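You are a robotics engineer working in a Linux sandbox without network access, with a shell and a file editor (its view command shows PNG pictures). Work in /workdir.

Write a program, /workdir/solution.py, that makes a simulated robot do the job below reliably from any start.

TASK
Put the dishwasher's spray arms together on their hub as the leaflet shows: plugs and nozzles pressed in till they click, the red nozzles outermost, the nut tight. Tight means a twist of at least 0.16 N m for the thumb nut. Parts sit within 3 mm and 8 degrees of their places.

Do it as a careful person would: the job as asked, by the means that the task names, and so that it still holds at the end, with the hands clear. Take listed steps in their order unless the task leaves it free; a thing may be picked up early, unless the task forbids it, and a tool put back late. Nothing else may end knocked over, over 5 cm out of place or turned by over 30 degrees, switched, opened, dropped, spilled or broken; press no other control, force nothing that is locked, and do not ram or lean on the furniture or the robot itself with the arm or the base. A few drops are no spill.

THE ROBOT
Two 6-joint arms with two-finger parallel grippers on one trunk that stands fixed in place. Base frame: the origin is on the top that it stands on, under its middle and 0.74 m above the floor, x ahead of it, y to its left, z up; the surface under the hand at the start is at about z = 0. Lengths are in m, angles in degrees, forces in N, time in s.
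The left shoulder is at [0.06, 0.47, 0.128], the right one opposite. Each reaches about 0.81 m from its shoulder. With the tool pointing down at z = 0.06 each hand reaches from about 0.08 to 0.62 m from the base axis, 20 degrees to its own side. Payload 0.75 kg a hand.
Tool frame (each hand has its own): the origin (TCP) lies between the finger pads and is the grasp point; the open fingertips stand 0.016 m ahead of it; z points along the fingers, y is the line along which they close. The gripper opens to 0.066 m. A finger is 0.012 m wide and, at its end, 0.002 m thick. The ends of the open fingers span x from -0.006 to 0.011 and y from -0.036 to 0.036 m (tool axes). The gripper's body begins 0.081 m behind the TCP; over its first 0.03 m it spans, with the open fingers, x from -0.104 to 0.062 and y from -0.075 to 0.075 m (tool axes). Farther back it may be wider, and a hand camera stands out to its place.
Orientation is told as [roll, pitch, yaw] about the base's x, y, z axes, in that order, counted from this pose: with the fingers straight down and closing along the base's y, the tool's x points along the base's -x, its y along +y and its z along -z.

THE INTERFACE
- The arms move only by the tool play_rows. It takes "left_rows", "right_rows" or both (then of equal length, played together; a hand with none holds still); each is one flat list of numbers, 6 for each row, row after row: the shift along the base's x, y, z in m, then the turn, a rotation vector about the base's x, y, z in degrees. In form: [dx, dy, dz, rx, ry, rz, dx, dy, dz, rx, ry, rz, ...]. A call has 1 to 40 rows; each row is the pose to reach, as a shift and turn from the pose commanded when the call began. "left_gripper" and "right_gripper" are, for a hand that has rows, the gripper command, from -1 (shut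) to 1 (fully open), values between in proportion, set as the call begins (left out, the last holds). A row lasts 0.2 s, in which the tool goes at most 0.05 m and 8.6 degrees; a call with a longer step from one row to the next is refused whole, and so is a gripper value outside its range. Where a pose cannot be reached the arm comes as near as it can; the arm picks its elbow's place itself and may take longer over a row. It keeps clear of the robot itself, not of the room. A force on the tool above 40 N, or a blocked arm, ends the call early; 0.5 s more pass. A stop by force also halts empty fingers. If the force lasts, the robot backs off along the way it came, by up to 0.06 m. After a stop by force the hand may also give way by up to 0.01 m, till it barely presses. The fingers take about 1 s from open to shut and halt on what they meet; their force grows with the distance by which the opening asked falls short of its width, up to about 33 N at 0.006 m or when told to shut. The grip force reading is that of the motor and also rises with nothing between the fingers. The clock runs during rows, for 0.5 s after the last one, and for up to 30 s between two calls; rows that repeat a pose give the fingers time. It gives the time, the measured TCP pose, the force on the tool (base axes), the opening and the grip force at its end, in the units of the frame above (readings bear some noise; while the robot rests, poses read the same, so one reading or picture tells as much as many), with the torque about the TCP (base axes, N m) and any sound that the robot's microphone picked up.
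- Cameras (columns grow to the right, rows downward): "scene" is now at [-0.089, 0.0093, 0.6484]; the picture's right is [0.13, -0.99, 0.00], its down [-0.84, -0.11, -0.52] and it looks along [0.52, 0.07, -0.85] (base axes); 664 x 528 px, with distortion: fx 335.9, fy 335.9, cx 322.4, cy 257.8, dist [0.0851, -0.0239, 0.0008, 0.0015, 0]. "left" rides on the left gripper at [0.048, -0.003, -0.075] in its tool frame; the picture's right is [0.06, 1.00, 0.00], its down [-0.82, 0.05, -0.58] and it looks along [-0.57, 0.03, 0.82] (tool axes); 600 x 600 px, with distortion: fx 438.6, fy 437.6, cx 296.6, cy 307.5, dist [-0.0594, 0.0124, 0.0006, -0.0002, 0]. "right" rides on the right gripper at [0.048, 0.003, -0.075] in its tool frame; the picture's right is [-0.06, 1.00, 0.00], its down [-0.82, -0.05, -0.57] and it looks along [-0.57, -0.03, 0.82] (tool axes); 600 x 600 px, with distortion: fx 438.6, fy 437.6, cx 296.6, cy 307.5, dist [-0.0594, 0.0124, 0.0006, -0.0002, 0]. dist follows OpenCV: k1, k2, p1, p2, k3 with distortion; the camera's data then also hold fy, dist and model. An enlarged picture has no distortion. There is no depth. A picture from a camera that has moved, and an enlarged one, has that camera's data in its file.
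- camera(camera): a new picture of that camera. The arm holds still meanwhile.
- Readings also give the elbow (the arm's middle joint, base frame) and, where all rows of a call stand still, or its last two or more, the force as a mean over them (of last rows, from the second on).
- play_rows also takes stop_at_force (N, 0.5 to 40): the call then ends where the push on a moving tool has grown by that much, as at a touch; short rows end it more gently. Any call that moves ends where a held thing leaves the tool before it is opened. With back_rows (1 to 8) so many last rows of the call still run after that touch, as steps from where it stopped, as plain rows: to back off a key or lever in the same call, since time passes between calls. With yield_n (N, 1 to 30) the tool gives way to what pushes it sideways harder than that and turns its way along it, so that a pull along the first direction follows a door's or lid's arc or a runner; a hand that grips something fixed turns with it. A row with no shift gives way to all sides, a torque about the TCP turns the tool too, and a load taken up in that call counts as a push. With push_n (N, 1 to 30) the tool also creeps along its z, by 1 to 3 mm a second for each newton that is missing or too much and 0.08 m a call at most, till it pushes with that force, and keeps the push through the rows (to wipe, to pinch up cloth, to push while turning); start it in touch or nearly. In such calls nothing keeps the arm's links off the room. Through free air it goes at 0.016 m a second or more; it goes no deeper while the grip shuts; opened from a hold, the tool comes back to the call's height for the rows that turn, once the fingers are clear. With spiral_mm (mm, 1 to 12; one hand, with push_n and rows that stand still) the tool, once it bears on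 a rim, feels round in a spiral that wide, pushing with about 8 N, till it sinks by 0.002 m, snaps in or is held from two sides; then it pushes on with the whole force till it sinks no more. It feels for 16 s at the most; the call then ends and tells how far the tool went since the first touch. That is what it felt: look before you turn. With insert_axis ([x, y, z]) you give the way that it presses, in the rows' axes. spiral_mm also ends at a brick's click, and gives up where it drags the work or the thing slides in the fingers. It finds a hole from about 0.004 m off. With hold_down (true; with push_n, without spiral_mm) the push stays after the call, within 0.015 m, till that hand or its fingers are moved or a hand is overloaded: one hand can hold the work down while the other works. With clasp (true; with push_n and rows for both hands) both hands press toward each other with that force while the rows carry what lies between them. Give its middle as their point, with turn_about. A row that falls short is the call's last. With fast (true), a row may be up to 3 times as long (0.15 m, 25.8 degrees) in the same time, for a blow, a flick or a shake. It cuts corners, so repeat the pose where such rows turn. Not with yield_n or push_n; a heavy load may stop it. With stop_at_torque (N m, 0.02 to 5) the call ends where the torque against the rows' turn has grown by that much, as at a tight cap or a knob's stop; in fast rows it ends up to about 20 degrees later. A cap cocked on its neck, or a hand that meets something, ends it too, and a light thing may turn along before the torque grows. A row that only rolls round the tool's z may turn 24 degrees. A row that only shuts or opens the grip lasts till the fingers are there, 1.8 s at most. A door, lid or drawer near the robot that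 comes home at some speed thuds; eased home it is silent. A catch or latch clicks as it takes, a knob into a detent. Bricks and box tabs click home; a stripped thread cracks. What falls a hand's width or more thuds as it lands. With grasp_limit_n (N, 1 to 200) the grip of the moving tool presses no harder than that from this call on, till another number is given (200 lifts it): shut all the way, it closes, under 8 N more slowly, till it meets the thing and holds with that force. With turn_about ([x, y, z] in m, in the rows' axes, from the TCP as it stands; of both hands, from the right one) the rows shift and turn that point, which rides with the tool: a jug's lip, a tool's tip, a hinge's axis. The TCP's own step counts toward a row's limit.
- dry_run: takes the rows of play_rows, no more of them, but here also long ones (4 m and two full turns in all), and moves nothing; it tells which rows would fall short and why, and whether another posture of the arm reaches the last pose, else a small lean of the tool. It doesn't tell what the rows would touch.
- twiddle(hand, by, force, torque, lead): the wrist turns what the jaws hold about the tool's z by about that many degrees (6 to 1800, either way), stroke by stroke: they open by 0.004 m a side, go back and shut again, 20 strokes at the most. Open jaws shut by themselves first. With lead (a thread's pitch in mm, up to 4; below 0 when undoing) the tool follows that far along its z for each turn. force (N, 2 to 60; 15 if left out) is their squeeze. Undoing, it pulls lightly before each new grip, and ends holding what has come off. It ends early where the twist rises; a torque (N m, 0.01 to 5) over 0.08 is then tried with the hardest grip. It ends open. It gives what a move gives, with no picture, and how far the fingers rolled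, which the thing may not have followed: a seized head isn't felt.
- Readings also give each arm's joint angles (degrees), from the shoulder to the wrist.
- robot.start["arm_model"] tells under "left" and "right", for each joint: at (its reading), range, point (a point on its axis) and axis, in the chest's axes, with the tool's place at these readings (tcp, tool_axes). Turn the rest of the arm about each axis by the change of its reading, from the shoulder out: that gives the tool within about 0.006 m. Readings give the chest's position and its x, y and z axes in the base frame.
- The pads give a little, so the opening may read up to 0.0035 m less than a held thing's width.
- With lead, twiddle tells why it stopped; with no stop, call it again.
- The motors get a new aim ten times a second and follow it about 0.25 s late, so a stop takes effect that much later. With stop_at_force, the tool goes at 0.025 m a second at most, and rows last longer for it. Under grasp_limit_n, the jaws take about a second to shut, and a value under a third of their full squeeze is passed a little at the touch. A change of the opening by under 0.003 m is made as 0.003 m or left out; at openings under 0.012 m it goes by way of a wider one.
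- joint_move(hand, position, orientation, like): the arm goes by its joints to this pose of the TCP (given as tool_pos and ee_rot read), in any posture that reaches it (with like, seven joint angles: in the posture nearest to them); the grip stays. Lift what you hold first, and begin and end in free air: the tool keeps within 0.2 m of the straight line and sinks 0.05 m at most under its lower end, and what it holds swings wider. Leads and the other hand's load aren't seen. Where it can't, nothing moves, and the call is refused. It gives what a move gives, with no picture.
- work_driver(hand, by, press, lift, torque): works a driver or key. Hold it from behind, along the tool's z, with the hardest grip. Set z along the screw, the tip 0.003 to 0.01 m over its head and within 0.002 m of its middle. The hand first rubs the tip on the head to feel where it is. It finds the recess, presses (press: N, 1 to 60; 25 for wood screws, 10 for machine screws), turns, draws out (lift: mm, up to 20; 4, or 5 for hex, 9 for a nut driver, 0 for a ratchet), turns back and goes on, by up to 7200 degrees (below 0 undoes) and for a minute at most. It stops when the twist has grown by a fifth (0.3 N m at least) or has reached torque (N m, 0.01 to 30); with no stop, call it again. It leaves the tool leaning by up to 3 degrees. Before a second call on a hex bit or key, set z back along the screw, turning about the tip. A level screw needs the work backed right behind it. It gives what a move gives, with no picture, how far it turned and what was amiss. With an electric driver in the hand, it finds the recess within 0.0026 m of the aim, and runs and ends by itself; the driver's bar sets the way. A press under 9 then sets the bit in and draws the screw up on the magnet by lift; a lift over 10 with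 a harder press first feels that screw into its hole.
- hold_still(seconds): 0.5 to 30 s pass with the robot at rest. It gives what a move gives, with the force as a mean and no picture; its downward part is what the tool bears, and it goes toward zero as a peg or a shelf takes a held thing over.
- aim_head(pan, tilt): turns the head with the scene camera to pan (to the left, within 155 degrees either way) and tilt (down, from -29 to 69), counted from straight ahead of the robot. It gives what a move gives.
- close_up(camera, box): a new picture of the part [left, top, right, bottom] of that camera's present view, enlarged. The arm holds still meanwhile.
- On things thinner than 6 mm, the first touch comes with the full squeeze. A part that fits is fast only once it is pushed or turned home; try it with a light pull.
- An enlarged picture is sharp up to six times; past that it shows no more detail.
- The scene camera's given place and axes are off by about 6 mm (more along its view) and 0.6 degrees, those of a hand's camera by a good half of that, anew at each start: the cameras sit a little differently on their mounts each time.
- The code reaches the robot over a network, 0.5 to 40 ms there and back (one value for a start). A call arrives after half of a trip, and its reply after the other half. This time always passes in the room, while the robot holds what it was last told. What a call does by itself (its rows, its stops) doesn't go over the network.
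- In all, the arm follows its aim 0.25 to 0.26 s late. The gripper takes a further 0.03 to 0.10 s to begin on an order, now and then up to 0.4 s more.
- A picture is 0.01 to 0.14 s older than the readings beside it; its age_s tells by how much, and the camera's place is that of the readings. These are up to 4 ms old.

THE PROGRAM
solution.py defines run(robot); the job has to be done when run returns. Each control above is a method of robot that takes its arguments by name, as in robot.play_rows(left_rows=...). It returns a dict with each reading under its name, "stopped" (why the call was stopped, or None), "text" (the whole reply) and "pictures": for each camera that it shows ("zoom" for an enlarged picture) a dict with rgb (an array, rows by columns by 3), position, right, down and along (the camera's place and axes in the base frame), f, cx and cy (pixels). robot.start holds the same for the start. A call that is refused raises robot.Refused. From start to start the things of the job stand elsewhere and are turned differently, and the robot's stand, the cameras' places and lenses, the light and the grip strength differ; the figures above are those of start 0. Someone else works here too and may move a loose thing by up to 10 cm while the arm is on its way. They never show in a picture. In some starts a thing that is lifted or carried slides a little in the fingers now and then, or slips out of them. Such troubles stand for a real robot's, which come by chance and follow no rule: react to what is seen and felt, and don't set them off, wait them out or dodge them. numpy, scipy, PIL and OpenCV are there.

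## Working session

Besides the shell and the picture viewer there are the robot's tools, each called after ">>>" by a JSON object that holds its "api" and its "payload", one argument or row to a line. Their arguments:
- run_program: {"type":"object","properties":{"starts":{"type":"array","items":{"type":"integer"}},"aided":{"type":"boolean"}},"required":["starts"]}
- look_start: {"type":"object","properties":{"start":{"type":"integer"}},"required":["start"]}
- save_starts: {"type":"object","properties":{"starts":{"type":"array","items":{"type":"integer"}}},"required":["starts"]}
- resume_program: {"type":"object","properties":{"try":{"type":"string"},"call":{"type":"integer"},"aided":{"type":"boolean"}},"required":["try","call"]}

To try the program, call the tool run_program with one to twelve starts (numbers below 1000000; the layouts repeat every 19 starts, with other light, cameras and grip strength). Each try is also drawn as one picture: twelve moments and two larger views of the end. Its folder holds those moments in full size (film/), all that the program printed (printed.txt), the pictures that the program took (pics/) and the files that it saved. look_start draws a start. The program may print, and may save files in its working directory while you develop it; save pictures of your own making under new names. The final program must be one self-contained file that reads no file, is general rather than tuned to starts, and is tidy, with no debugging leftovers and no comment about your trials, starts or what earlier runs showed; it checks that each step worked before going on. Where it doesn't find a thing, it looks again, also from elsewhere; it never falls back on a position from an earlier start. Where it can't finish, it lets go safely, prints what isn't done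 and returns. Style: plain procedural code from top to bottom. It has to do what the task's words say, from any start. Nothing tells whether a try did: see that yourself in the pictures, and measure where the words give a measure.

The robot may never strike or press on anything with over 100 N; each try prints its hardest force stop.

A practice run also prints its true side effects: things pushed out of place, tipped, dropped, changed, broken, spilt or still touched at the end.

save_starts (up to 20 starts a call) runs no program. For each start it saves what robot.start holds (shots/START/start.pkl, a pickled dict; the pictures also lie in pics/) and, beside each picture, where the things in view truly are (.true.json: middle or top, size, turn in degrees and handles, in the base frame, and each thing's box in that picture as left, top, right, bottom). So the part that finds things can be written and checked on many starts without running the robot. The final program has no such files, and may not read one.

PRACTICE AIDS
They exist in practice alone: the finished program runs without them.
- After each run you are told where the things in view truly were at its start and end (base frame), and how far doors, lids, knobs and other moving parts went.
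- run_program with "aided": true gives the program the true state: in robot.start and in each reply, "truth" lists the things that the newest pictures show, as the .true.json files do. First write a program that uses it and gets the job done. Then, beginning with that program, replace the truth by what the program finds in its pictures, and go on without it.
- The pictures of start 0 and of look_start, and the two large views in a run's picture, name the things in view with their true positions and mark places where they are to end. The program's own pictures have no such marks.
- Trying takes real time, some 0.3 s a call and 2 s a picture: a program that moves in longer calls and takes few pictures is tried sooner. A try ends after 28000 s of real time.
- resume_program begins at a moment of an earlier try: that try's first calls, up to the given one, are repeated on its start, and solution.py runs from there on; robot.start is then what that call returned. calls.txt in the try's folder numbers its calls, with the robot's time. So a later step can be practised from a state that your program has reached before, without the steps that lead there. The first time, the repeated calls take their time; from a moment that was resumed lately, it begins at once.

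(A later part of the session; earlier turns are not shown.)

```bash
cd /workdir/src; cat c_see.py
```

```text
# ---------------------------------------------------------------- finding shapes in pictures

def make_view(picture, T):
    """An undistorted picture with its camera's pose, a mask of its usable part and what stands in the way."""
    rgb = np.ascontiguousarray(picture["rgb"])
    f = np.array([picture["f"], picture.get("fy", picture["f"])])
    centre = np.array([picture["cx"], picture["cy"]])
    if picture.get("dist") is not None:
        lens = np.array([[f[0], 0, centre[0]], [0, f[1], centre[1]], [0, 0, 1]])
        maps = cv2.initUndistortRectifyMap(lens, np.array(picture["dist"]), None, lens, rgb.shape[1::-1], cv2.CV_32FC1)
        rgb = cv2.remap(rgb, *maps, cv2.INTER_CUBIC, borderMode=cv2.BORDER_REPLICATE)
    free = np.zeros(rgb.shape[:2], np.uint8)
    free[4:-4, 4:-4] = 1
    return dict(rgb=rgb, f=f, centre=centre, T=T, free=free, others=[], riders=[], heads=[], maps={}, lenient=False,
                soft=cv2.GaussianBlur(16 * np.sqrt(rgb.astype(np.float32) + 8), (0, 0), 0.8))


def covered(view, solids):
    """The view without what these convex clouds of points hide."""
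    free = view["free"].copy()
    for points in solids:
        hull = cv2.convexHull(np.clip(project(view, points), -5000, 5000).astype(np.int32))
        cv2.fillConvexPoly(free, hull, 0)
        cv2.polylines(free, [hull], True, 0, int(view["f"][0] / 80))
    return dict(view, free=free)


def project(view, points):
    local = (points - view["T"][:3, 3]) @ view["T"][:3, :3]
    return local[..., :2] / np.maximum(local[..., 2:], 1) * view["f"] + view["centre"]


def sample(image, pixels):
    """An image's values at these pixels; those outside take the nearest border's."""
    at = np.clip(pixels + 0.5, 0, np.array(image.shape[1::-1]) - 1).astype(int)
    return image[at[..., 1], at[..., 0]]


def hidden_by(shape, points, eye, margin=-0.15):
    """Which of its own points a shape hides from the eye."""
    ray = eye - points
    ray[np.abs(ray) < 1e-6] = 1e-6
    hidden = np.zeros(len(points), bool)
    for r0, z0, r1, z1 in shape["cones"]:
        ends = (np.array([[z0 - margin], [z1 + margin]]) - points[:, 2]) / ray[:, 2]
        first, last = np.maximum(ends.min(0), 0), np.minimum(ends.max(0), 1)
        slope = (r1 - r0) / (z1 - z0)
        radius = r0 + margin * np.hypot(1, slope) + slope * (points[:, 2] - z0)
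        a = (ray[:, :2] ** 2).sum(1) - (slope * ray[:, 2]) ** 2
        b = (points[:, :2] * ray[:, :2]).sum(1) - radius * slope * ray[:, 2]
        c = (points[:, :2] ** 2).sum(1) - radius ** 2
        t = np.array([first, last, np.clip(-b / np.maximum(a, 1e-9), first, last)])
        hidden |= (first < last) & ((a * t * t + 2 * b * t + c).min(0) < 0)
    for low, high in shape["boxes"]:
        ends = (np.array([[low], [high]]) + [[[-margin]], [[margin]]] - points) / ray
        hidden |= np.maximum(ends.min(0).max(1), 0) < np.minimum(ends.max(0).min(1), 1)
    return hidden


def edges_of(shape, T, eye):
    """Points and tangents of a shape's edges at this pose, with the lines where it curves away from the eye."""
    eye, edges = apply(inv(T), eye), [(shape["points"], shape["tangents"])]
    for r0, z0, r1, z1 in shape["cones"]:
        cosine = (r0 + (r1 - r0) / (z1 - z0) * (eye[2] - z0)) / max(norm(eye[:2]), 1e-6)
        for side in (1, -1) if abs(cosine) < 0.98 else ():
            out = turn(z=heading(eye) + side * np.degrees(np.arccos(cosine)))[:, 0]
            edges.append(along_line(r0 * out + [0, 0, z0], r1 * out + [0, 0, z1]))
    points, tangents = map(np.vstack, zip(*edges))
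    return apply(T, points), tangents @ T[:3, :3].T


def outline(view, shape, T):
    """The visible edge points of a shape and the heads on it, with their pixels and normals in the picture."""
    eye, own = apply(inv(T), view["T"][:3, 3]), (shape, np.eye(4))
    points, tangents = map(np.vstack, zip(*[edges_of(*part, eye) for part in (own, *view["heads"])]))
    for solid, place in own, *view["riders"], *[(other, inv(T) @ place) for other, place in view["others"]]:
        seen = ~hidden_by(solid, apply(inv(place), points), apply(inv(place), eye))
        points, tangents = points[seen], tangents[seen]
    pixels = project(view, apply(T, points))
    along = project(view, apply(T, points + 0.1 * tangents)) - pixels
    normals = along[:, ::-1] * [1, -1] / np.maximum(norm(along, axis=1, keepdims=True), 1e-9)
    return points, pixels, normals


def edges_across(view, pixels, normals, reach):
    """Offsets and strengths of the picture's edges on a line across each outline point."""
    steps = np.arange(-reach - 2, reach + 3, dtype=np.float32)
    lines = pixels[:, None] + steps[:, None] * normals[:, None]
    sideways = (normals[:, ::-1] * [1, -1])[:, None]
    profile = sum(cv2.remap(view["soft"], (lines + k * sideways).astype(np.float32), None, cv2.INTER_LINEAR,
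                            borderMode=cv2.BORDER_REPLICATE) for k in (-1.5, 0, 1.5)) / 3
    slope = norm(profile[:, 2:] - profile[:, :-2], axis=2) / 2
    before, here, after = slope[:, :-2], slope[:, 1:-1], slope[:, 2:]
    offsets = steps[2:-2] + np.clip((before - after) / np.minimum(2 * (before - 2 * here + after), -1e-6), -0.5, 0.5)
    peaks = (here >= before) & (here > after) & (here > 2)
    return offsets, np.where(peaks, np.minimum(here / 25, 1) ** 0.7, 0)


def fit(view, shape, guess, spread, reaches=(8, 5, 3, 2)):
    """Pull a guessed pose onto the picture's edges. spread tells how far off it may be: sideways, in height,
    in tilt and in turn. Gives the pose, the share of its edges that were found, and their weight."""
    T, pivot = guess, pose((0, 0, shape["grip"]))
    scaled = np.kron(np.eye(2), guess[:3, :3]) / np.repeat(spread, (2, 1, 2, 1))[:, None]
    trust = scaled.T @ scaled
    ripple = min(shape.get("ripple", 0) * view["f"][0] / norm((guess - view["T"])[:3, 3]), 4)
    for reach in np.add(reaches, round(ripple)):
        points, pixels, normals = outline(view, shape, T)
        free = sample(view["free"], pixels) > 0
        if free.sum() < 12:
            return dict(T=guess, share=0.0, count=0)
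        points, pixels, normals = points[free], pixels[free], normals[free]
        offsets, strengths = edges_across(view, pixels, normals, reach)
        local = inv(view["T"]) @ T
        depth = apply(local, points)[:, 2:]
        pull = np.c_[normals * view["f"], -(normals * (pixels - view["centre"])).sum(1)] / depth @ local[:3, :3]
        J = np.c_[pull, np.radians(np.cross(points - pivot[:3, 3], pull))]
        back = change_of(inv(T @ pivot) @ guess @ pivot)
        step, rows = np.zeros(6), np.arange(len(J))
        for width in np.maximum(reach / 2 * 0.85 ** np.arange(6), 0.7 + ripple):
            votes = strengths * np.exp(-0.5 * ((offsets - (J @ step)[:, None]) / width) ** 2)
            best = votes.argmax(1)
            weighted = J.T * votes[rows, best] / width ** 2
            step = np.linalg.solve(weighted @ J + trust, weighted @ offsets[rows, best] + trust @ back)
        T = T @ pivot @ nudge(step) @ inv(pivot)
    found = (strengths[rows, best] > 0) & (np.abs(offsets[rows, best] - J @ step) < 1.2 + ripple)
    return dict(T=T, share=found.mean(), count=found.sum(), weight=weighted @ J)


def edge_maps(view, shrink):
    """For eight directions, how much each pixel looks like an edge that faces that way."""
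    if shrink not in view["maps"]:
        small = cv2.resize(view["soft"], None, fx=1 / shrink, fy=1 / shrink, interpolation=cv2.INTER_AREA)
        gx, gy = (cv2.Sobel(small, cv2.CV_32F, k, 1 - k) / 8 for k in (1, 0))
        xx, xy, yy = (cv2.transform(g, np.ones((1, 3))) for g in (gx * gx, gx * gy, gy * gy))
        strength = (xx + yy) / (xx + yy + 25)
        size = np.hypot(xx - yy, 2 * xy) + 1e-6
        maps = []
        for angle in np.arange(8, dtype=np.float32) * np.pi / 4:
            facing = 0.5 + ((xx - yy) * np.cos(angle) + 2 * xy * np.sin(angle)) / (2 * size)
            maps.append(cv2.GaussianBlur(strength * (facing * facing * facing - 0.3), (0, 0), 0.8))
        view["maps"][shrink] = np.array(maps)
    return view["maps"][shrink]


def colour_mask(view, colour):
    if colour not in view["maps"]:
        r, g, b = cv2.split(cv2.blur(view["rgb"], (3, 3)).astype(np.float32) + 4)
        blue = (b > 1.3 * r) & (g > 1.1 * r)
        bright = np.maximum(r, b)
        yellow = (g > 1.5 * b) & (g > 0.55 * r)
        red = (r > 1.7 * g) & (r > 1.7 * b) & ~yellow
        plain = ~(yellow | red | (b > 1.45 * r))
        view["maps"].update(blue=blue, tray=blue & (g > 0.55 * np.percentile(g[blue], 75) if blue.any() else blue), yellow=yellow, red=red, black=(bright < 95) & ~red & (b - r < 38),
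                            white=plain & (bright > 110), steel=plain)
    return view["maps"][colour]


def colour_share(view, shape, T, shifts):
    """How much of the shape's body has its colour, for each of these shifts of its pose.
    A lenient view gives the benefit of the doubt to what is out of sight."""
    body = circle(0.65 * shape["radius"], shape["grip"], 8)
    allowed = np.where(view["free"], colour_mask(view, shape["colour"]), view["lenient"])
    return sample(allowed, project(view, apply(T, body) + shifts[:, None])).mean(1)


def edge_scores(view, shape, T, shifts):
    """How well the shape's edges meet the picture's, for each of these shifts of its pose."""
    middle = pose(shifts.mean(0)) @ T
    points, pixels, normals = outline(view, shape, middle)
    if len(points) < 12:
        return np.zeros(len(shifts))
    every = slice(None, None, len(points) // 200 + 1)
    distance = np.percentile(norm(apply(middle, points) - view["T"][:3, 3], axis=1), 25)
    shrink = max(1, round(shape["step"] * view["f"][0] / distance / 1.5))
    maps = edge_maps(view, shrink)
    pixels = project(view, apply(T, points[every]) + shifts[:, None])
    at = np.clip((pixels + 0.5) / shrink, 0, np.array(maps.shape[:0:-1]) - 1).astype(int)
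    facing = np.round(heading(normals[every].T) / 22.5).astype(int) % 8
    free = sample(view["free"], pixels)
    return (maps[facing, at[..., 1], at[..., 0]] * free).mean(1) / np.sqrt(free.mean(1) + 0.01)


def grid(low, high, step):
    x, y = np.meshgrid(*[np.arange(a, b + step, step) for a, b in zip(low, high)])
    return np.c_[x.ravel(), y.ravel(), np.zeros(x.size)]


def search(view, shape, rests, places, count=1, apart=None):
    """The likeliest poses, well apart, of a shape that lies in one of these ways at one of these places."""
    hits, apart = [], apart or 1.8 * shape["radius"]
    for number, T in enumerate(rests):
        if number == 0 or abs(T[2, 2] - rests[number - 1][2, 2]) > 0.1:
            shifts = places[colour_share(view, shape, T, places) > 0.45]
            corners = apply(T, shape["points"][::len(shape["points"]) // 20])
            shifts = shifts[sample(view["free"], project(view, corners + shifts[:, None])).mean(1) > 0.08]
            tiles = (shifts - places.min(0)) // (0.25 * view["T"][2, 3]) @ [1, 1000, 0]
        for key in np.unique(tiles):
            some = shifts[tiles == key]
            scores = edge_scores(view, shape, T, some)
            hits += [(scores[k], pose(some[k]) @ T) for k in peaks(scores, some, apart, count)]
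    middles = np.array([apply(T, [0, 0, shape["grip"]]) for _, T in hits])
    return [hits[k] for k in peaks(np.array([score for score, _ in hits]), middles, apart, count)]


def peaks(scores, places, apart, count):
    scores, best = scores.copy(), []
    while len(best) < count and len(scores) and scores.max() > 0.02:
        best.append(scores.argmax())
        scores[norm(places - places[best[-1]], axis=1) < apart] = 0
    return best
```

```bash
cd /workdir/src; cat d_arm.py
```

```text
# ---------------------------------------------------------------- the arms

DOWN = np.diag([-1.0, 1.0, -1.0])
TIP = np.array([3.3, 0.0, 16.2])
JOINTS = [0, 1, 3, 4, 5, 6]
FRICTION = np.array([0.18, 0.52, 0.45, 0.2, 0.22, 0.25])
STIFFNESS = np.array([43.0, 265.0, 227.0, 10.0, 37.0, 10.0])
TOO_SMALL = np.array([0.25, 0.15, 0.25, 0, 0, 0.5])
TRAVEL_HEIGHT = 185
FULL_OPENING = 66


def read_pose(reply, name):
    axes = Rotation.from_euler("xyz", reply[name + "_ee_rot"], degrees=True).as_matrix()
    return pose(1000 * np.array(reply[name + "_tool_pos"]), axes @ DOWN)


def camera_pose(picture):
    axes = np.stack([picture["right"], picture["down"], picture["along"]], 1)
    return pose(1000 * np.array(picture["position"]), Rotation.from_matrix(axes).as_matrix())


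def set_up_arm(name, start):
    """An arm's 'error' holds its joint offsets, its base's shift and its camera's misfit;
    'scene_shift' leads from where the scene camera sees things on its side to where the arm finds them."""
    model = start["arm_model"][name]
    shoulder, elbow, wrist = 1000 * np.array(model["point"])[[1, 3, 5]]
    upper = elbow - shoulder
    outward = turn(z=heading(wrist - shoulder))[:, 0]
    return dict(
        name=name, shoulder=shoulder + 1000 * np.array(start["chest position"]),
        links=(norm(upper), norm(wrist - elbow), norm(1000 * np.array(model["tcp"]) - wrist)),
        rise=heading([upper @ outward, upper[2]]) + model["at"][1],
        range=np.array(model["range"])[JOINTS], error=np.zeros(15), aim=None, held=None, calibrated=False,
        slack=np.c_[np.zeros(6), FRICTION], slack_doubt=np.tile(np.diag([0.15, 0.13]) ** 2, (6, 1, 1)),
        mount=inv(read_pose(start, name)) @ camera_pose(start["pictures"][name]), scene_shift=np.zeros(3))


def take_readings(reply):
    for name, arm in arms.items():
        arm["q"] = inverse(arm, read_pose(reply, name))
        arm["width"], arm["angles"] = 1000 * reply[name + "_width"], list(reply[name + "_joint angles"])
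    return reply


def order(arm, control, **arguments):
    """Call a control that moves this arm. After a stop, its commanded pose is no longer known."""
    try:
        reply = take_readings(getattr(job["robot"], control)(**arguments))
    except job["robot"].Refused as refusal:
        raise Trouble(f"a move of the {arm['name']} arm was refused: {refusal}")
    if any(word in str(reply.get("heard")) for word in ("snap", "click")):
        job["clicked"] = True
    if reply["stopped"]:
        arm["aim"] = None
        raise Trouble(f"the {arm['name']} arm was stopped: {reply['stopped']}")
    return reply


def forward(arm, q):
    upper, fore, hand = arm["links"]
    base = turn(z=-q[0])
    elbow = base @ turn(y=q[1] + q[2] - 90)
    axes = elbow @ turn(x=-q[3]) @ turn(y=q[4]) @ turn(x=-q[5]) @ turn(y=90)
    place = upper * (base @ turn(y=q[1] - arm["rise"]))[:, 0] + fore * elbow[:, 0]
    return pose(arm["shoulder"] + place + hand * axes[:, 2], axes)


def inverse(arm, T):
    upper, fore, hand = arm["links"]
    wrist = T[:3, 3] - hand * T[:3, 2] - arm["shoulder"]
    span = min(norm(wrist), upper + fore - 0.01)
    corners = np.array([upper ** 2 - fore ** 2 + span ** 2, span ** 2 - upper ** 2 - fore ** 2])
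    lift, bend = np.degrees(np.arccos(np.clip(corners / (2 * upper * np.array([span, fore])), -1, 1)))
    slope = heading([norm(wrist[:2]), wrist[2]]) + lift
    q = np.array([-heading(wrist), arm["rise"] - slope, bend + 90 - arm["rise"], 0, 0, 0])
    M = turn(y=90 - q[1] - q[2]) @ turn(z=q[0]) @ T[:3, :3] @ turn(y=-90)
    q[3:] = heading([-M[2, 0], -M[1, 0]]), tilt_of(M[::-1, ::-1]), heading([M[0, 2], -M[0, 1]])
    if abs(q[3]) > 90:
        q[3:] = wrap(q[3] + 180), -q[4], wrap(q[5] + 180)
    return q


def tool_at(arm, q=None):
    """Where the tool truly is when the joints read q."""
    q = arm["q"] if q is None else q
    return pose(arm["error"][6:9]) @ forward(arm, q + arm["error"][:6])


def camera_at(arm, q):
    return tool_at(arm, q) @ arm["mount"] @ nudge(arm["error"][9:])


def joints_for(arm, T):
    return inverse(arm, pose(-arm["error"][6:9]) @ T) - arm["error"][:6]


def reachable(arm, T, least_bend=36):
    """Inside the joints' ranges, off the wrist's dead point and with the elbow kept from the side walls."""
    q = joints_for(arm, T)
    inside = (q > arm["range"][:, 0] + 6) & (q < arm["range"][:, 1] - 6)
    elbow_out = 300 * np.sin(np.radians(-q[1])) * np.sin(np.radians(q[0])) * np.sign(arm["shoulder"][1])
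    return bool(inside.all() and abs(q[0]) < 105 and least_bend < q[2] < 160 and abs(q[3]) < 80 and q[4] > 15
                and elbow_out < 55)


def jacobian(arm, q, point):
    """Shift of a point of the tool, and the tool's turn, for a degree of each joint."""
    T = tool_at(arm, q)
    columns = []
    for step in 0.01 * np.eye(6):
        moved = tool_at(arm, q + step)
        columns.append(np.r_[apply(moved, point) - apply(T, point), change_of(moved @ inv(T))[3:]])
    return 100 * np.array(columns).T


def sag(arm, q):
    """How far the arm's own weight pulls each joint past its command."""
    upper, fore = np.cos(np.radians([arm["rise"] - q[1], q[1] + q[2] - 90]))
    sideways = np.sin(np.radians(q[3])) * np.sin(np.radians(q[4])) * fore
    return np.array([0, 0.65 * upper + 0.54 * fore, 0.06 * upper + 0.5 * fore, -0.73 * sideways, 0, 0])


def learn_slack(arm, offset, side):
    """Update each joint's bias and friction from where it came to rest beside its command."""
    for joint in np.flatnonzero(side):
        doubt, ways = arm["slack_doubt"][joint], np.array([1, -side[joint]])
        gain = doubt @ ways / (ways @ doubt @ ways + 0.2 ** 2)
        arm["slack"][joint] += gain * np.clip(offset[joint] - ways @ arm["slack"][joint], -0.5, 0.5)
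        doubt -= np.outer(gain, ways @ doubt)
    arm["slack"][:, 1] = np.clip(arm["slack"][:, 1], 0.3 * FRICTION, 2 * FRICTION)


def rows_to(arm, aims):
    rows = [np.r_[(T - arm["aim"])[:3, 3] / 1000, change_of(T @ inv(arm["aim"]))[3:]] for T in aims]
    return {arm["name"] + "_rows": np.ravel(rows).tolist()}


def drive(arm, path, opening=None, push=None, touching=False, **options):
    """Play joint angles, a row each, making up for sag, friction and a push (N, one a row)."""
    name, start = arm["name"], arm["q"]
    steps = np.diff(np.vstack([start, path]), axis=0)
    travelled = np.abs(path[-1] - start).max()
    arm["slack"][:, 0] *= np.exp(-travelled / 40)
    arm["slack_doubt"] += np.diag([min(0.02 + 0.003 * travelled, 0.12), 0.005]) ** 2
    bias, friction = arm["slack"].T
    commands, side = [], np.zeros(6)
    for q, step, force in zip(path, steps, np.zeros((len(path), 3)) if push is None else push):
        side = np.where(np.abs(step) > 0.002, np.sign(step), side) * (np.abs(steps).sum(0) > 0.04)
        give = 3.283 * force @ jacobian(arm, q, TIP)[:3] / STIFFNESS - sag(arm, q)
        commands.append(q + give - bias + friction * side)
    last = commands[-1]
    if not touching:
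        commands += [last, last, last - friction * side]
    if opening is not None:
        options[name + "_gripper"] = gripper_command(opening)
    aims = within_row_limits(arm["aim"], [forward(arm, q) for q in commands])
    for first in range(0, len(aims), 40):
        reply = order(arm, "play_rows", **rows_to(arm, aims[first:first + 40]), **options)
        arm["aim"] = aims[first:first + 40][-1]
    if not touching:
        if np.abs(arm["q"] - path[-1]).max() > 3.5:
            arm["aim"] = None
            raise Trouble(f"the {name} arm did not get to where it was sent")
        learn_slack(arm, arm["q"] - last + give, side)
    return reply


def gripper_command(opening):
    return float(np.clip(2 * opening / FULL_OPENING - 1, -1, 1))


def set_fingers(arm, opening):
    order(arm, "play_rows", **{arm["name"] + "_rows": [0] * 6, arm["name"] + "_gripper": gripper_command(opening)})


def roll(arm, angle):
    """Turn the wrist alone, clockwise as seen from behind; gives the twist that it then bears."""
    parts = np.linspace(0, angle, int(abs(angle) / 23.5) + 2)[1:]
    rows = [np.r_[0, 0, 0, part * arm["aim"][:3, 2]] for part in parts]
    reply = order(arm, "play_rows", **{arm["name"] + "_rows": np.ravel(rows).tolist()})
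    arm["aim"] = arm["aim"] @ pose(axes=turn(z=angle))
    lag = arm["q"][5] - inverse(arm, arm["aim"])[5]
    return (np.radians(lag) * STIFFNESS[5] - arm["aim"][:3, 2] @ reply[arm["name"] + "_wrist_torque"]) / 2


def take_command(arm):
    """Rows count from the commanded pose, which is not read out: a short move by the joints sets it."""
    q = joints_for(arm, raised(tool_at(arm), 15))
    aim = forward(arm, np.clip(q, arm["range"][:, 0] + 6, arm["range"][:, 1] - 6))
    angles = Rotation.from_matrix(aim[:3, :3] @ DOWN).as_euler("xyz", degrees=True)
    order(arm, "joint_move", hand=arm["name"], position=(aim[:3, 3] / 1000).tolist(), orientation=angles.tolist(),
          like=arm["angles"])
    arm["aim"] = aim


def within_row_limits(start, aims):
    rows = []
    for T in aims:
        change = change_of(inv(start) @ T)
        count = int(max(norm(change[:3]) / 49, norm(change[3:]) / 8.4)) + 1
        rows += [start @ nudge(change * k / count) for k in range(1, count + 1)]
        start = T
    return rows


def round_shoulder(arm, T):
    """A pose as bearing, distance and height from the shoulder, and three turns of the tool."""
    offset = T[:3, 3] - arm["shoulder"]
    axes = Rotation.from_matrix(turn(z=-heading(offset)) @ T[:3, :3] @ DOWN)
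    return np.r_[heading(offset), norm(offset[:2]), offset[2], axes.as_euler("XYZ", degrees=True)]


def from_shoulder(arm, numbers):
    bearing = turn(z=numbers[0])
    axes = bearing @ Rotation.from_euler("XYZ", numbers[3:], degrees=True).as_matrix() @ DOWN
    return pose(arm["shoulder"] + bearing @ [numbers[1], 0, numbers[2]], axes)


def between(arm, start, goal, stride):
    """Poses that lead round the shoulder from start to goal and ease in at the end."""
    a, b = round_shoulder(arm, start), round_shoulder(arm, goal)
    length = norm([np.radians(b[0] - a[0]) * max(a[1], b[1]), *(b - a)[1:3]])
    angle = norm(b[3:] - a[3:] + [0, 0, b[0] - a[0]])
    strides = max(length / stride, angle / 7.5)
    weights = [0.5] + [1] * int(np.ceil(strides - 1.15)) + [0.5, 0.15] if length > 3 or angle > 3 else [1, 0.3]
    return [from_shoulder(arm, a + (b - a) * part) for part in np.cumsum(weights) / sum(weights)]


def spare_small_moves(arm, goal, point):
    """The pose near goal that brings the point there without tiny moves of the sticky joints."""
    q = joints_for(arm, goal)
    free = np.abs(q - arm["q"]) >= TOO_SMALL
    weights = np.array([1, 1, 0.4, 0.6, 0.6, 0.3])
    J = jacobian(arm, q, point) * weights[:, None]
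    change = np.where(free, 0, arm["q"] - q)
    change[free] = np.linalg.lstsq(J[:, free], -J @ change, rcond=None)[0]
    return tool_at(arm, q + change)


def move(arm, *goals, stride=42, point=TIP, **options):
    """Move the tool through these poses."""
    start, poses = tool_at(arm), []
    for goal in (*goals[:-1], spare_small_moves(arm, goals[-1], point)):
        poses += between(arm, start, goal, stride)
        start = goal
    return drive(arm, [joints_for(arm, T) for T in poses], **options)


def travel(arm, goal, height=TRAVEL_HEIGHT, **options):
    """Go up, across at a height that clears the work, and down to the goal."""
    start = tool_at(arm)
    corners = [raised(T, height - apply(T, TIP)[2]) for T in (start, goal) if apply(T, TIP)[2] < height - 5]
    return move(arm, *corners, goal, **options)


def backed_off(T, distance):
    """A grip's pose drawn back, halfway between its own line and the steepest way that its fingers allow."""
    way = np.array([0, 0, 1]) - T[2, 1] * T[:3, 1] - T[:3, 2]
    return pose(distance * way / norm(way)) @ T


def clears_own_base(arm, T, opening):
    """For a grip close to the shoulder, ask the robot whether the arm gets there with its fingers this far open."""
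    inward = (arm["shoulder"] - T[:3, 3]) * [1, 1, 0]
    if norm(inward) > 240 or arm["held"]:
        return True
    if abs(arm["width"] - opening) > 3:
        set_fingers(arm, opening)
    poses = between(arm, tool_at(arm), backed_off(T, 150), 60)[::2] + [backed_off(T, 30), pose(3 * inward / norm(inward)) @ T]
    aims = [forward(arm, joints_for(arm, T)) for T in poses]
    return "every row is in reach" in job["robot"].dry_run(**rows_to(arm, aims))["text"]


def tool_pose(tip, yaw, lean=0.0):
    """The fingertips at tip, closing level across the heading yaw and leaning toward it."""
    return pose(tip, turn(z=yaw) @ turn(y=-lean) @ DOWN) @ pose(-TIP)


def bearing_of(arm, place):
    return heading(np.asarray(place)[:2] - arm["shoulder"][:2])


def park(arm):
    goal = tool_pose([*(arm["shoulder"][:2] + [270, 0]), 240], 0)
    if norm((tool_at(arm) - goal)[:3, 3]) > 40:
        travel(arm, goal, opening=None if arm["held"] else FULL_OPENING)


def make_room_for(arm):
    for other in arms.values():
        if other is not arm:
            park(other)
```

```bash
cd /workdir/src; cat e_look.py
```

```text
# ---------------------------------------------------------------- finding the parts

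ZONES = {"left": ((110, 60), (560, 580)), "middle": ((110, -250), (560, 250)), "right": ((110, -620), (560, -80)),
         "near": ((-30, -340), (130, 340))}
TRAY_FLOOR = 4.75


def photo(arm):
    picture = job["robot"].camera(camera=arm["name"])["pictures"][arm["name"]]
    return make_view(picture, camera_at(arm, arm["q"]))


def known_things(*but):
    return [thing for thing in things if thing["T"] is not None and all(thing is not other for other in but)]


def the(kind):
    return next(thing for thing in things if thing["kind"] == kind)


def shift_thing(thing, T):
    """Note a thing's new pose; what sits on it goes along."""
    for other in things:
        if other["base"] is thing:
            shift_thing(other, T @ inv(thing["T"]) @ other["T"])
    thing["T"] = T


def seat_of(thing):
    return the(thing["goes on"])["T"] @ thing["seat"]


def middle_of(thing):
    return apply(thing["T"], [0, 0, thing["shape"]["grip"]])


def past_fingers(view, arm):
    return covered(view, [apply(tool_at(arm), finger_corners(arm["width"], side)) for side in (1, -1)])


def in_doubt(thing):
    """Whether a part has been picked up and is now neither in a hand nor known to be on its seat."""
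    return "came from" in thing and not thing["base"] and all(thing is not arm["held"] for arm in arms.values())


def rides_on(thing, base):
    return bool(thing["base"]) and (thing["base"] is base or rides_on(thing["base"], base))


def view_for(view, thing):
    """A view of a thing with what is in the way: the things near it and those that ride on it.
    The heads of its finished plugs or nozzles count as its own edges."""
    near = [other for other in known_things(thing) if norm((middle_of(other) - middle_of(thing))[:2]) < 170]
    riders = [other for other in near if rides_on(other, thing)]
    return dict(view, lenient=True,
                others=[(other["shape"], other["T"]) for other in near if not rides_on(other, thing)],
                riders=[(other["shape"], inv(thing["T"]) @ other["T"]) for other in riders],
                heads=[(other["shape"]["head"], other["seat"]) for other in riders
                       if other["base"] is thing and other["done"] and "head" in other["shape"]])


def square_up():
    """Note the hub as upright and the finished parts as square on their seats. The spray arms keep their turn."""
    for thing in known_things():
        if thing["done"]:
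            place = seat_of(thing)[:3, 3] if thing["base"] else thing["T"][:3, 3] * [1, 1, 0]
            shift_thing(thing, pose(place, turn(z=heading(thing["T"][:3, 0]))))


def spun(T, shape, angles):
    """The pose turned about the upright line through the shape's middle."""
    middle = apply(T, [0, 0, shape["grip"]])
    return [pose(middle, turn(z=angle)) @ pose(-middle) @ T for angle in angles]


def tumbles_of(shape):
    """The other ways in which a small part can rest on the origin: on its side or on its head."""
    lying = pose((0, 0, shape["radius"]), turn(y=90)) @ pose((0, 0, -shape["grip"]))
    head_down = [] if shape.get("reversible") else [pose((0, 0, shape["height"]), turn(y=180))]
    return spun(lying, shape, range(0, 360, 15)) + head_down


def lowest_point(shape, T):
    return T[2, 3] + min(0, shape["height"] * T[2, 2]) - shape["radius"] * norm(T[:2, 2])


def grounded(view, shape, T):
    """The pose slid along the line of sight until it rests on the tray or the table, whichever shows round it."""
    around = circle(shape["radius"] + 4, count=24) + apply(T, [0, 0, shape["grip"]]) * [1, 1, 0] + [0, 0, 3]
    pixels = project(view, around)
    seen = ~hidden_by(shape, apply(inv(T), around), apply(inv(T), view["T"][:3, 3]), 1) & (sample(view["free"], pixels) > 0)
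    floor = TRAY_FLOOR * (sample(colour_mask(view, "blue"), pixels[seen]).sum() > 0.6 * seen.sum())
    ray = apply(T, [0, 0, shape["grip"]]) - view["T"][:3, 3]
    return pose(ray / ray[2] * (floor - lowest_point(shape, T))) @ T


def best_match(view, shape, hits, spread, reaches):
    """Fit each hit and keep the best of those with enough edge in sight. A part on its side may rest askew."""
    best = dict(share=0.0, score=0.0)
    for score, T in hits:
        match = fit(view, shape, T, np.maximum(spread, np.multiply((0, 2, 4, 6), on_its_side(T))), reaches)
        if match["count"] >= 25 and match["share"] + score > best["share"] + best["score"]:
            best = dict(match, guess=T, score=score)
    return best


def scan(view, thing, low, high):
    """The best match for a loose thing between these corners of the table, however it lies, and its quality.
    A part that was last handled may be on its seat after all, so that is left out."""
    shape, places = thing["shape"], grid(low, high, thing["shape"]["step"]) + [0, 0, 3]
    if thing["kind"] != "hub":
        others = known_things(thing) + [dict(other, T=pose(shift) @ seat_of(other)) for other in things
                                        if in_doubt(other) for shift in circle(9, count=6)]
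        view = covered(view, [apply(other["T"], solid) for other in others for solid in other["shape"]["solids"]])
    elif thing["T"] is not None:
        view = dict(view_for(view, thing), others=[], lenient=False)
    if "boss" in shape:
        hits = [hit for _, T in search(view, shape["boss"], [np.eye(4)], places, 4)
                for hit in search(view, shape, spun(T, shape, np.arange(-90, 90, 1.5)), grid((-2, -2), (2, 2), 2))]
    else:
        hits = search(view, shape, [np.eye(4)], places, 4)
        if thing["kind"] != "hub" and max([0] + [score for score, _ in hits]) < 0.33:
            hits += search(view, shape, tumbles_of(shape), places, 4)
    match = best_match(view, shape, hits, (3, 3, 2, 2), (4, 3, 2, 2))
    if match["share"] < 0.55 or match["score"] < 0.15:
        return 0, None
    return match["share"] + match["score"], grounded(view, shape, match["guess"])


def scene_views():
    """With the arms out of the way, a picture of the whole table and an enlarged one of each zone."""
    robot, views = job["robot"], {}
    for arm in arms.values():
        park(arm)
    picture = robot.camera(camera="scene")["pictures"]["scene"]
    whole = make_view(picture, camera_pose(picture))
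    for name, (low, high) in ZONES.items():
        pixels = project(whole, np.array([[x, y, 20] for x, y in (low, high, (low[0], high[1]), (high[0], low[1]))]))
        box = np.clip([pixels.min(0), pixels.max(0)], 0, np.array(whole["free"].shape[::-1]) - 1)
        zoom = robot.close_up(camera="scene", box=box.ravel().astype(int).tolist())["pictures"]["zoom"]
        views[name] = make_view(zoom, camera_pose(zoom))
    return whole, views


def find_trays(view):
    """The outlines of the two biggest blue patches in the middle of the table."""
    places = grid((130, -620), (580, 620), 2) + [0, 0, 8]
    blue = sample(colour_mask(view, "tray"), project(view, places)).reshape(len(np.unique(places[:, 1])), -1)
    patches = cv2.findContours(cv2.morphologyEx(blue.astype(np.uint8), cv2.MORPH_OPEN, np.ones((5, 5))),
                               cv2.RETR_EXTERNAL, cv2.CHAIN_APPROX_SIMPLE)[0]
    boxes = [cv2.boxPoints(cv2.minAreaRect(patch)) * 2 + [130, -620] for patch in sorted(patches, key=cv2.contourArea)[-2:]]
    return dict(zip(("right", "left"), sorted(boxes, key=lambda box: box[:, 1].mean())))


def survey():
    """With the scene camera, find the hub, the turn of the spray arms on it, and the loose parts."""
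    whole, views = scene_views()
    loose = [thing for thing in things[1:] if not thing["base"] and all(thing is not arm["held"] for arm in arms.values())]
    for thing in loose:
        thing["T"] = None
    for thing in sorted([the("hub"), *loose], key=lambda thing: (in_doubt(thing), list(SHAPES).index(thing["kind"]))):
        found = scan(views[thing["shape"]["zone"]], thing, *ZONES[thing["shape"]["zone"]])
        for zone in ("middle", "near"):
            if found[0] < 1.05 and thing["kind"] != "hub":
                found = max(found, scan(views[zone], thing, *ZONES[zone]), key=lambda pair: pair[0])
        note("survey", thing["kind"], found[0], *(() if found[1] is None else (apply(found[1], [0, 0, thing["shape"]["grip"]]), tilt_of(found[1]))))
        if found[1] is not None:
            shift_thing(thing, pose(arms["left" if found[1][1, 3] > 0 else "right"]["scene_shift"]) @ found[1])
            thing["doubt"] = 8
        if thing["kind"] == "hub":
            find_turns(views["middle"])
    if "fixtures" not in job:
        job["trays"] = find_trays(whole)
        job["fixtures"] = fixtures()


def find_turns(view):
    """The spray arms spin on the spindle; find how those that are on it point."""
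    above = []
    for thing in (the("narrow arm"), the("wide arm")):
        if thing["base"]:
            shape, place = thing["shape"], thing["base"]["T"][:3, 3] + thing["seat"][:3, 3]
            level = pose(place, turn(z=heading(thing["T"][:3, 0])))
            for _, T in search(dict(view, others=above), shape, spun(level, shape, np.arange(-90, 90, 1.5)), grid((-4, -4), (4, 4), 2)):
                note("turn", thing["kind"], wrap(heading(T[:3, 0]) - heading(thing["T"][:3, 0])), _)
                shift_thing(thing, pose(place, T[:3, :3]))
                thing["seat"] = inv(thing["base"]["T"]) @ thing["T"]
            above = [(shape, thing["T"])]


def hunt(thing):
    """Look all over the table for a missing thing with the hands' cameras, until it is found."""
    for arm in sorted(arms.values(), key=lambda arm: arm["name"] != thing["hand"]):
        make_room_for(arm)
        for x, y in (200, 100), (380, 130), (200, 300), (400, 330), (330, 480), (80, 200):
            target = np.array([x, y * np.sign(arm["shoulder"][1]), 0])
            travel(arm, viewpoint(arm, target, 10, 0, 0, 15), opening=None if arm["held"] else FULL_OPENING)
            quality, T = scan(past_fingers(photo(arm), arm), thing, target[:2] - 160, target[:2] + 160)
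            note("hunt", thing["kind"], target, quality, None if T is None else T[:3, 3])
            if quality > 1:
                shift_thing(thing, T)
                return


def sight(view, thing, window, spread, heights=(0,)):
    """Look for a thing within window of where it was and as it lay."""
    shape, T, view = thing["shape"], thing["T"], view_for(view, thing)
    if tilt_of(T) < 20:
        shape = shape.get("head", shape)
    angles = np.arange(-9, 9.1, 1.5) if "boss" in shape else (-12, 0, 12) if on_its_side(T) else (0,)
    rests = [raised(rest, height) for rest in spun(T, shape, angles) for height in heights]
    hits = search(view, shape, rests, grid((-window, -window), (window, window), shape["step"]), 4, 6)
    return best_match(view, shape, [(0, guess) for _, guess in [(0, T), *hits]], spread, (16, 12, 8, 5, 3, 2))


# ---------------------------------------------------------------- learning where the hands truly are

ERROR_SPREAD = np.array([1, 0.7, 0.7, 2, 2, 2, 8, 8, 3, 4, 4, 4, 0.4, 0.4, 0.4])
HUB_VIEWS = [(10, 0, 0, 18), (25, 20, 60, 12), (10, -15, 105, 22), (35, 0, 0, 10), (25, -20, -60, 22), (10, 15, -105, 14)]
TRAY_VIEWS = [(5, -12, -70, 15), (-5, 0, 0, 15), (10, 12, 70, 15)]


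def viewpoint(arm, target, lean, side, roll, below):
    """A pose well above the work that shows the camera the target, as near to these angles as the arm gets."""
    changes = [(share, extra) for share in (1, 0.7, 0.4, 0) for extra in range(-30, 25, 6)]
    for share, extra in sorted(changes, key=lambda change: abs(change[1]) - 50 * change[0]):
        axes = turn(z=bearing_of(arm, target)) @ turn(x=share * side) @ turn(y=-lean - extra) @ turn(z=share * roll) @ DOWN
        ray = axes @ turn(y=-below)[:, 2]
        T = pose(target - axes @ arm["mount"][:3, 3] - 290 * ray, axes)
        T = pose(ray * min((TRAVEL_HEIGHT + 15 - apply(T, TIP)[2]) / ray[2], 0)) @ T
        if pose_cost(arm, T, job["fixtures"], 0, 0) < NO_ROOM / 2:
            return T
    raise Trouble(f"the {arm['name']} hand cannot get a view of the work")


def sighting(view, shape, match):
    """What a match says of the shape's pose as the camera sees it, and how firmly."""
    seen = inv(view["T"]) @ match["T"] @ pose((0, 0, shape["grip"]))
    noise = inv(match["weight"] + 1e-6 * np.eye(6)) + np.diag([0.15, 0.15, 0.15, 0.1, 0.1, 0.1]) ** 2
    noise[:3, :3] += np.outer(inv(seen)[:3, 3], inv(seen)[:3, 3]) * (0.1 / shape["radius"]) ** 2
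    return inv(seen), np.linalg.cholesky(inv(noise)).T


def sight_fingers(view, arm):
    """Match the fingers, first to the outline of what is black and then to the picture itself."""
    shape, spread = finger_shape(arm["width"]), (4, 4, 0.3, 0.3)
    black = np.dstack([cv2.GaussianBlur(200 * (view["rgb"].max(2) < 70).astype(np.float32), (0, 0), 1)] * 3)
    rough = fit(dict(view, soft=black), shape, tool_at(arm), spread, (40, 30, 20, 12, 8, 5, 3))
    match = fit(view, shape, rough["T"], spread, (2, 2))
    return [sighting(view, shape, match)] if match["share"] > 0.8 else []


def solve_errors(arm, marks, looks, fingers):
    """Fit the arm's errors and the places of the marks to all sightings; gives each sighting's misfit."""
    def misfits(numbers):
        arm["error"] = numbers[:15]
        for mark, (x, y, angle) in zip(marks, numbers[15:].reshape(-1, 3)):
            mark["T"] = pose((x, y, 0)) @ spun(mark["first"], mark["shape"], [angle])[0]
        middles = [mark["T"] @ pose((0, 0, mark["shape"]["grip"])) for mark in marks]
        rows = [firmness @ change_of(back @ inv(arm["mount"] @ nudge(numbers[9:15]))) for back, firmness in fingers]
        for q, sightings in looks:
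            camera = inv(camera_at(arm, q))
            rows += [firmness @ change_of(back @ camera @ middles[k]) for k, back, firmness in sightings]
        return np.concatenate([*rows, numbers / spreads])

    spreads = np.r_[ERROR_SPREAD, np.ravel([(mark["doubt"], mark["doubt"], 5) for mark in marks])]
    start = np.r_[arm["error"], np.ravel([(*(middle_of(mark) - middle_of(dict(mark, T=mark["first"])))[:2], 0) for mark in marks])]
    result = least_squares(misfits, start, x_scale=spreads, loss="soft_l1", f_scale=2, ftol=1e-3, max_nfev=25)
    return norm(misfits(result.x)[:-len(spreads)].reshape(-1, 6), axis=1)


def calibrate(arm):
    """Look at the fingers, the hub and the arm's own tray from several sides and fit the arm's errors to that."""
    marks = [thing for thing in known_things() if thing["shape"]["zone"] in ("middle", arm["name"])]
    for mark in marks:
        mark["first"] = mark["T"]
    looks, fingers, arm["error"] = [], [], np.zeros(15)
    for number, angles in enumerate(HUB_VIEWS + TRAY_VIEWS):
        wanted = [0] if number < len(HUB_VIEWS) else range(1, len(marks))
        target = np.mean([middle_of(marks[k]) for k in wanted], axis=0) + [0, 0, 20]
        travel(arm, viewpoint(arm, target, *angles), opening=FULL_OPENING if number < len(HUB_VIEWS) else 40)
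        view = photo(arm)
        fingers += sight_fingers(view, arm)
        looks.append((arm["q"], []))
        for k in wanted:
            window, heights = (50, range(-32, 33, 8)) if number < 2 else (20, (-8, 0, 8))
            match = sight(past_fingers(view, arm), marks[k], window, (10, 10, 3, 3), heights)
            if match["share"] > 0.55 and match["count"] > 40:
                looks[-1][1].append((k, *sighting(view, marks[k]["shape"], match)))
            elif k == 0:
                raise Trouble("the hub is not where it was")
        misfits = solve_errors(arm, marks, looks, fingers)
    note("calibrated", arm["name"], arm["error"], misfits)
    agreed = misfits[len(fingers):] < 11
    if len(fingers) < 3 or agreed[:len(HUB_VIEWS)].sum() < len(HUB_VIEWS) - 1 or agreed.sum() < len(HUB_VIEWS) + 4:
        raise Trouble(f"the {arm['name']} hand's views do not agree")
    for mark in marks:
        mark["doubt"] = 1
    arm["scene_shift"][:2] = np.median([(mark["T"] - mark["first"])[:2, 3] for mark in marks[1:]], axis=0)
    job["trays"][arm["name"]] += arm["scene_shift"][:2]
    job["fixtures"] = fixtures()
    arm["calibrated"] = True
```

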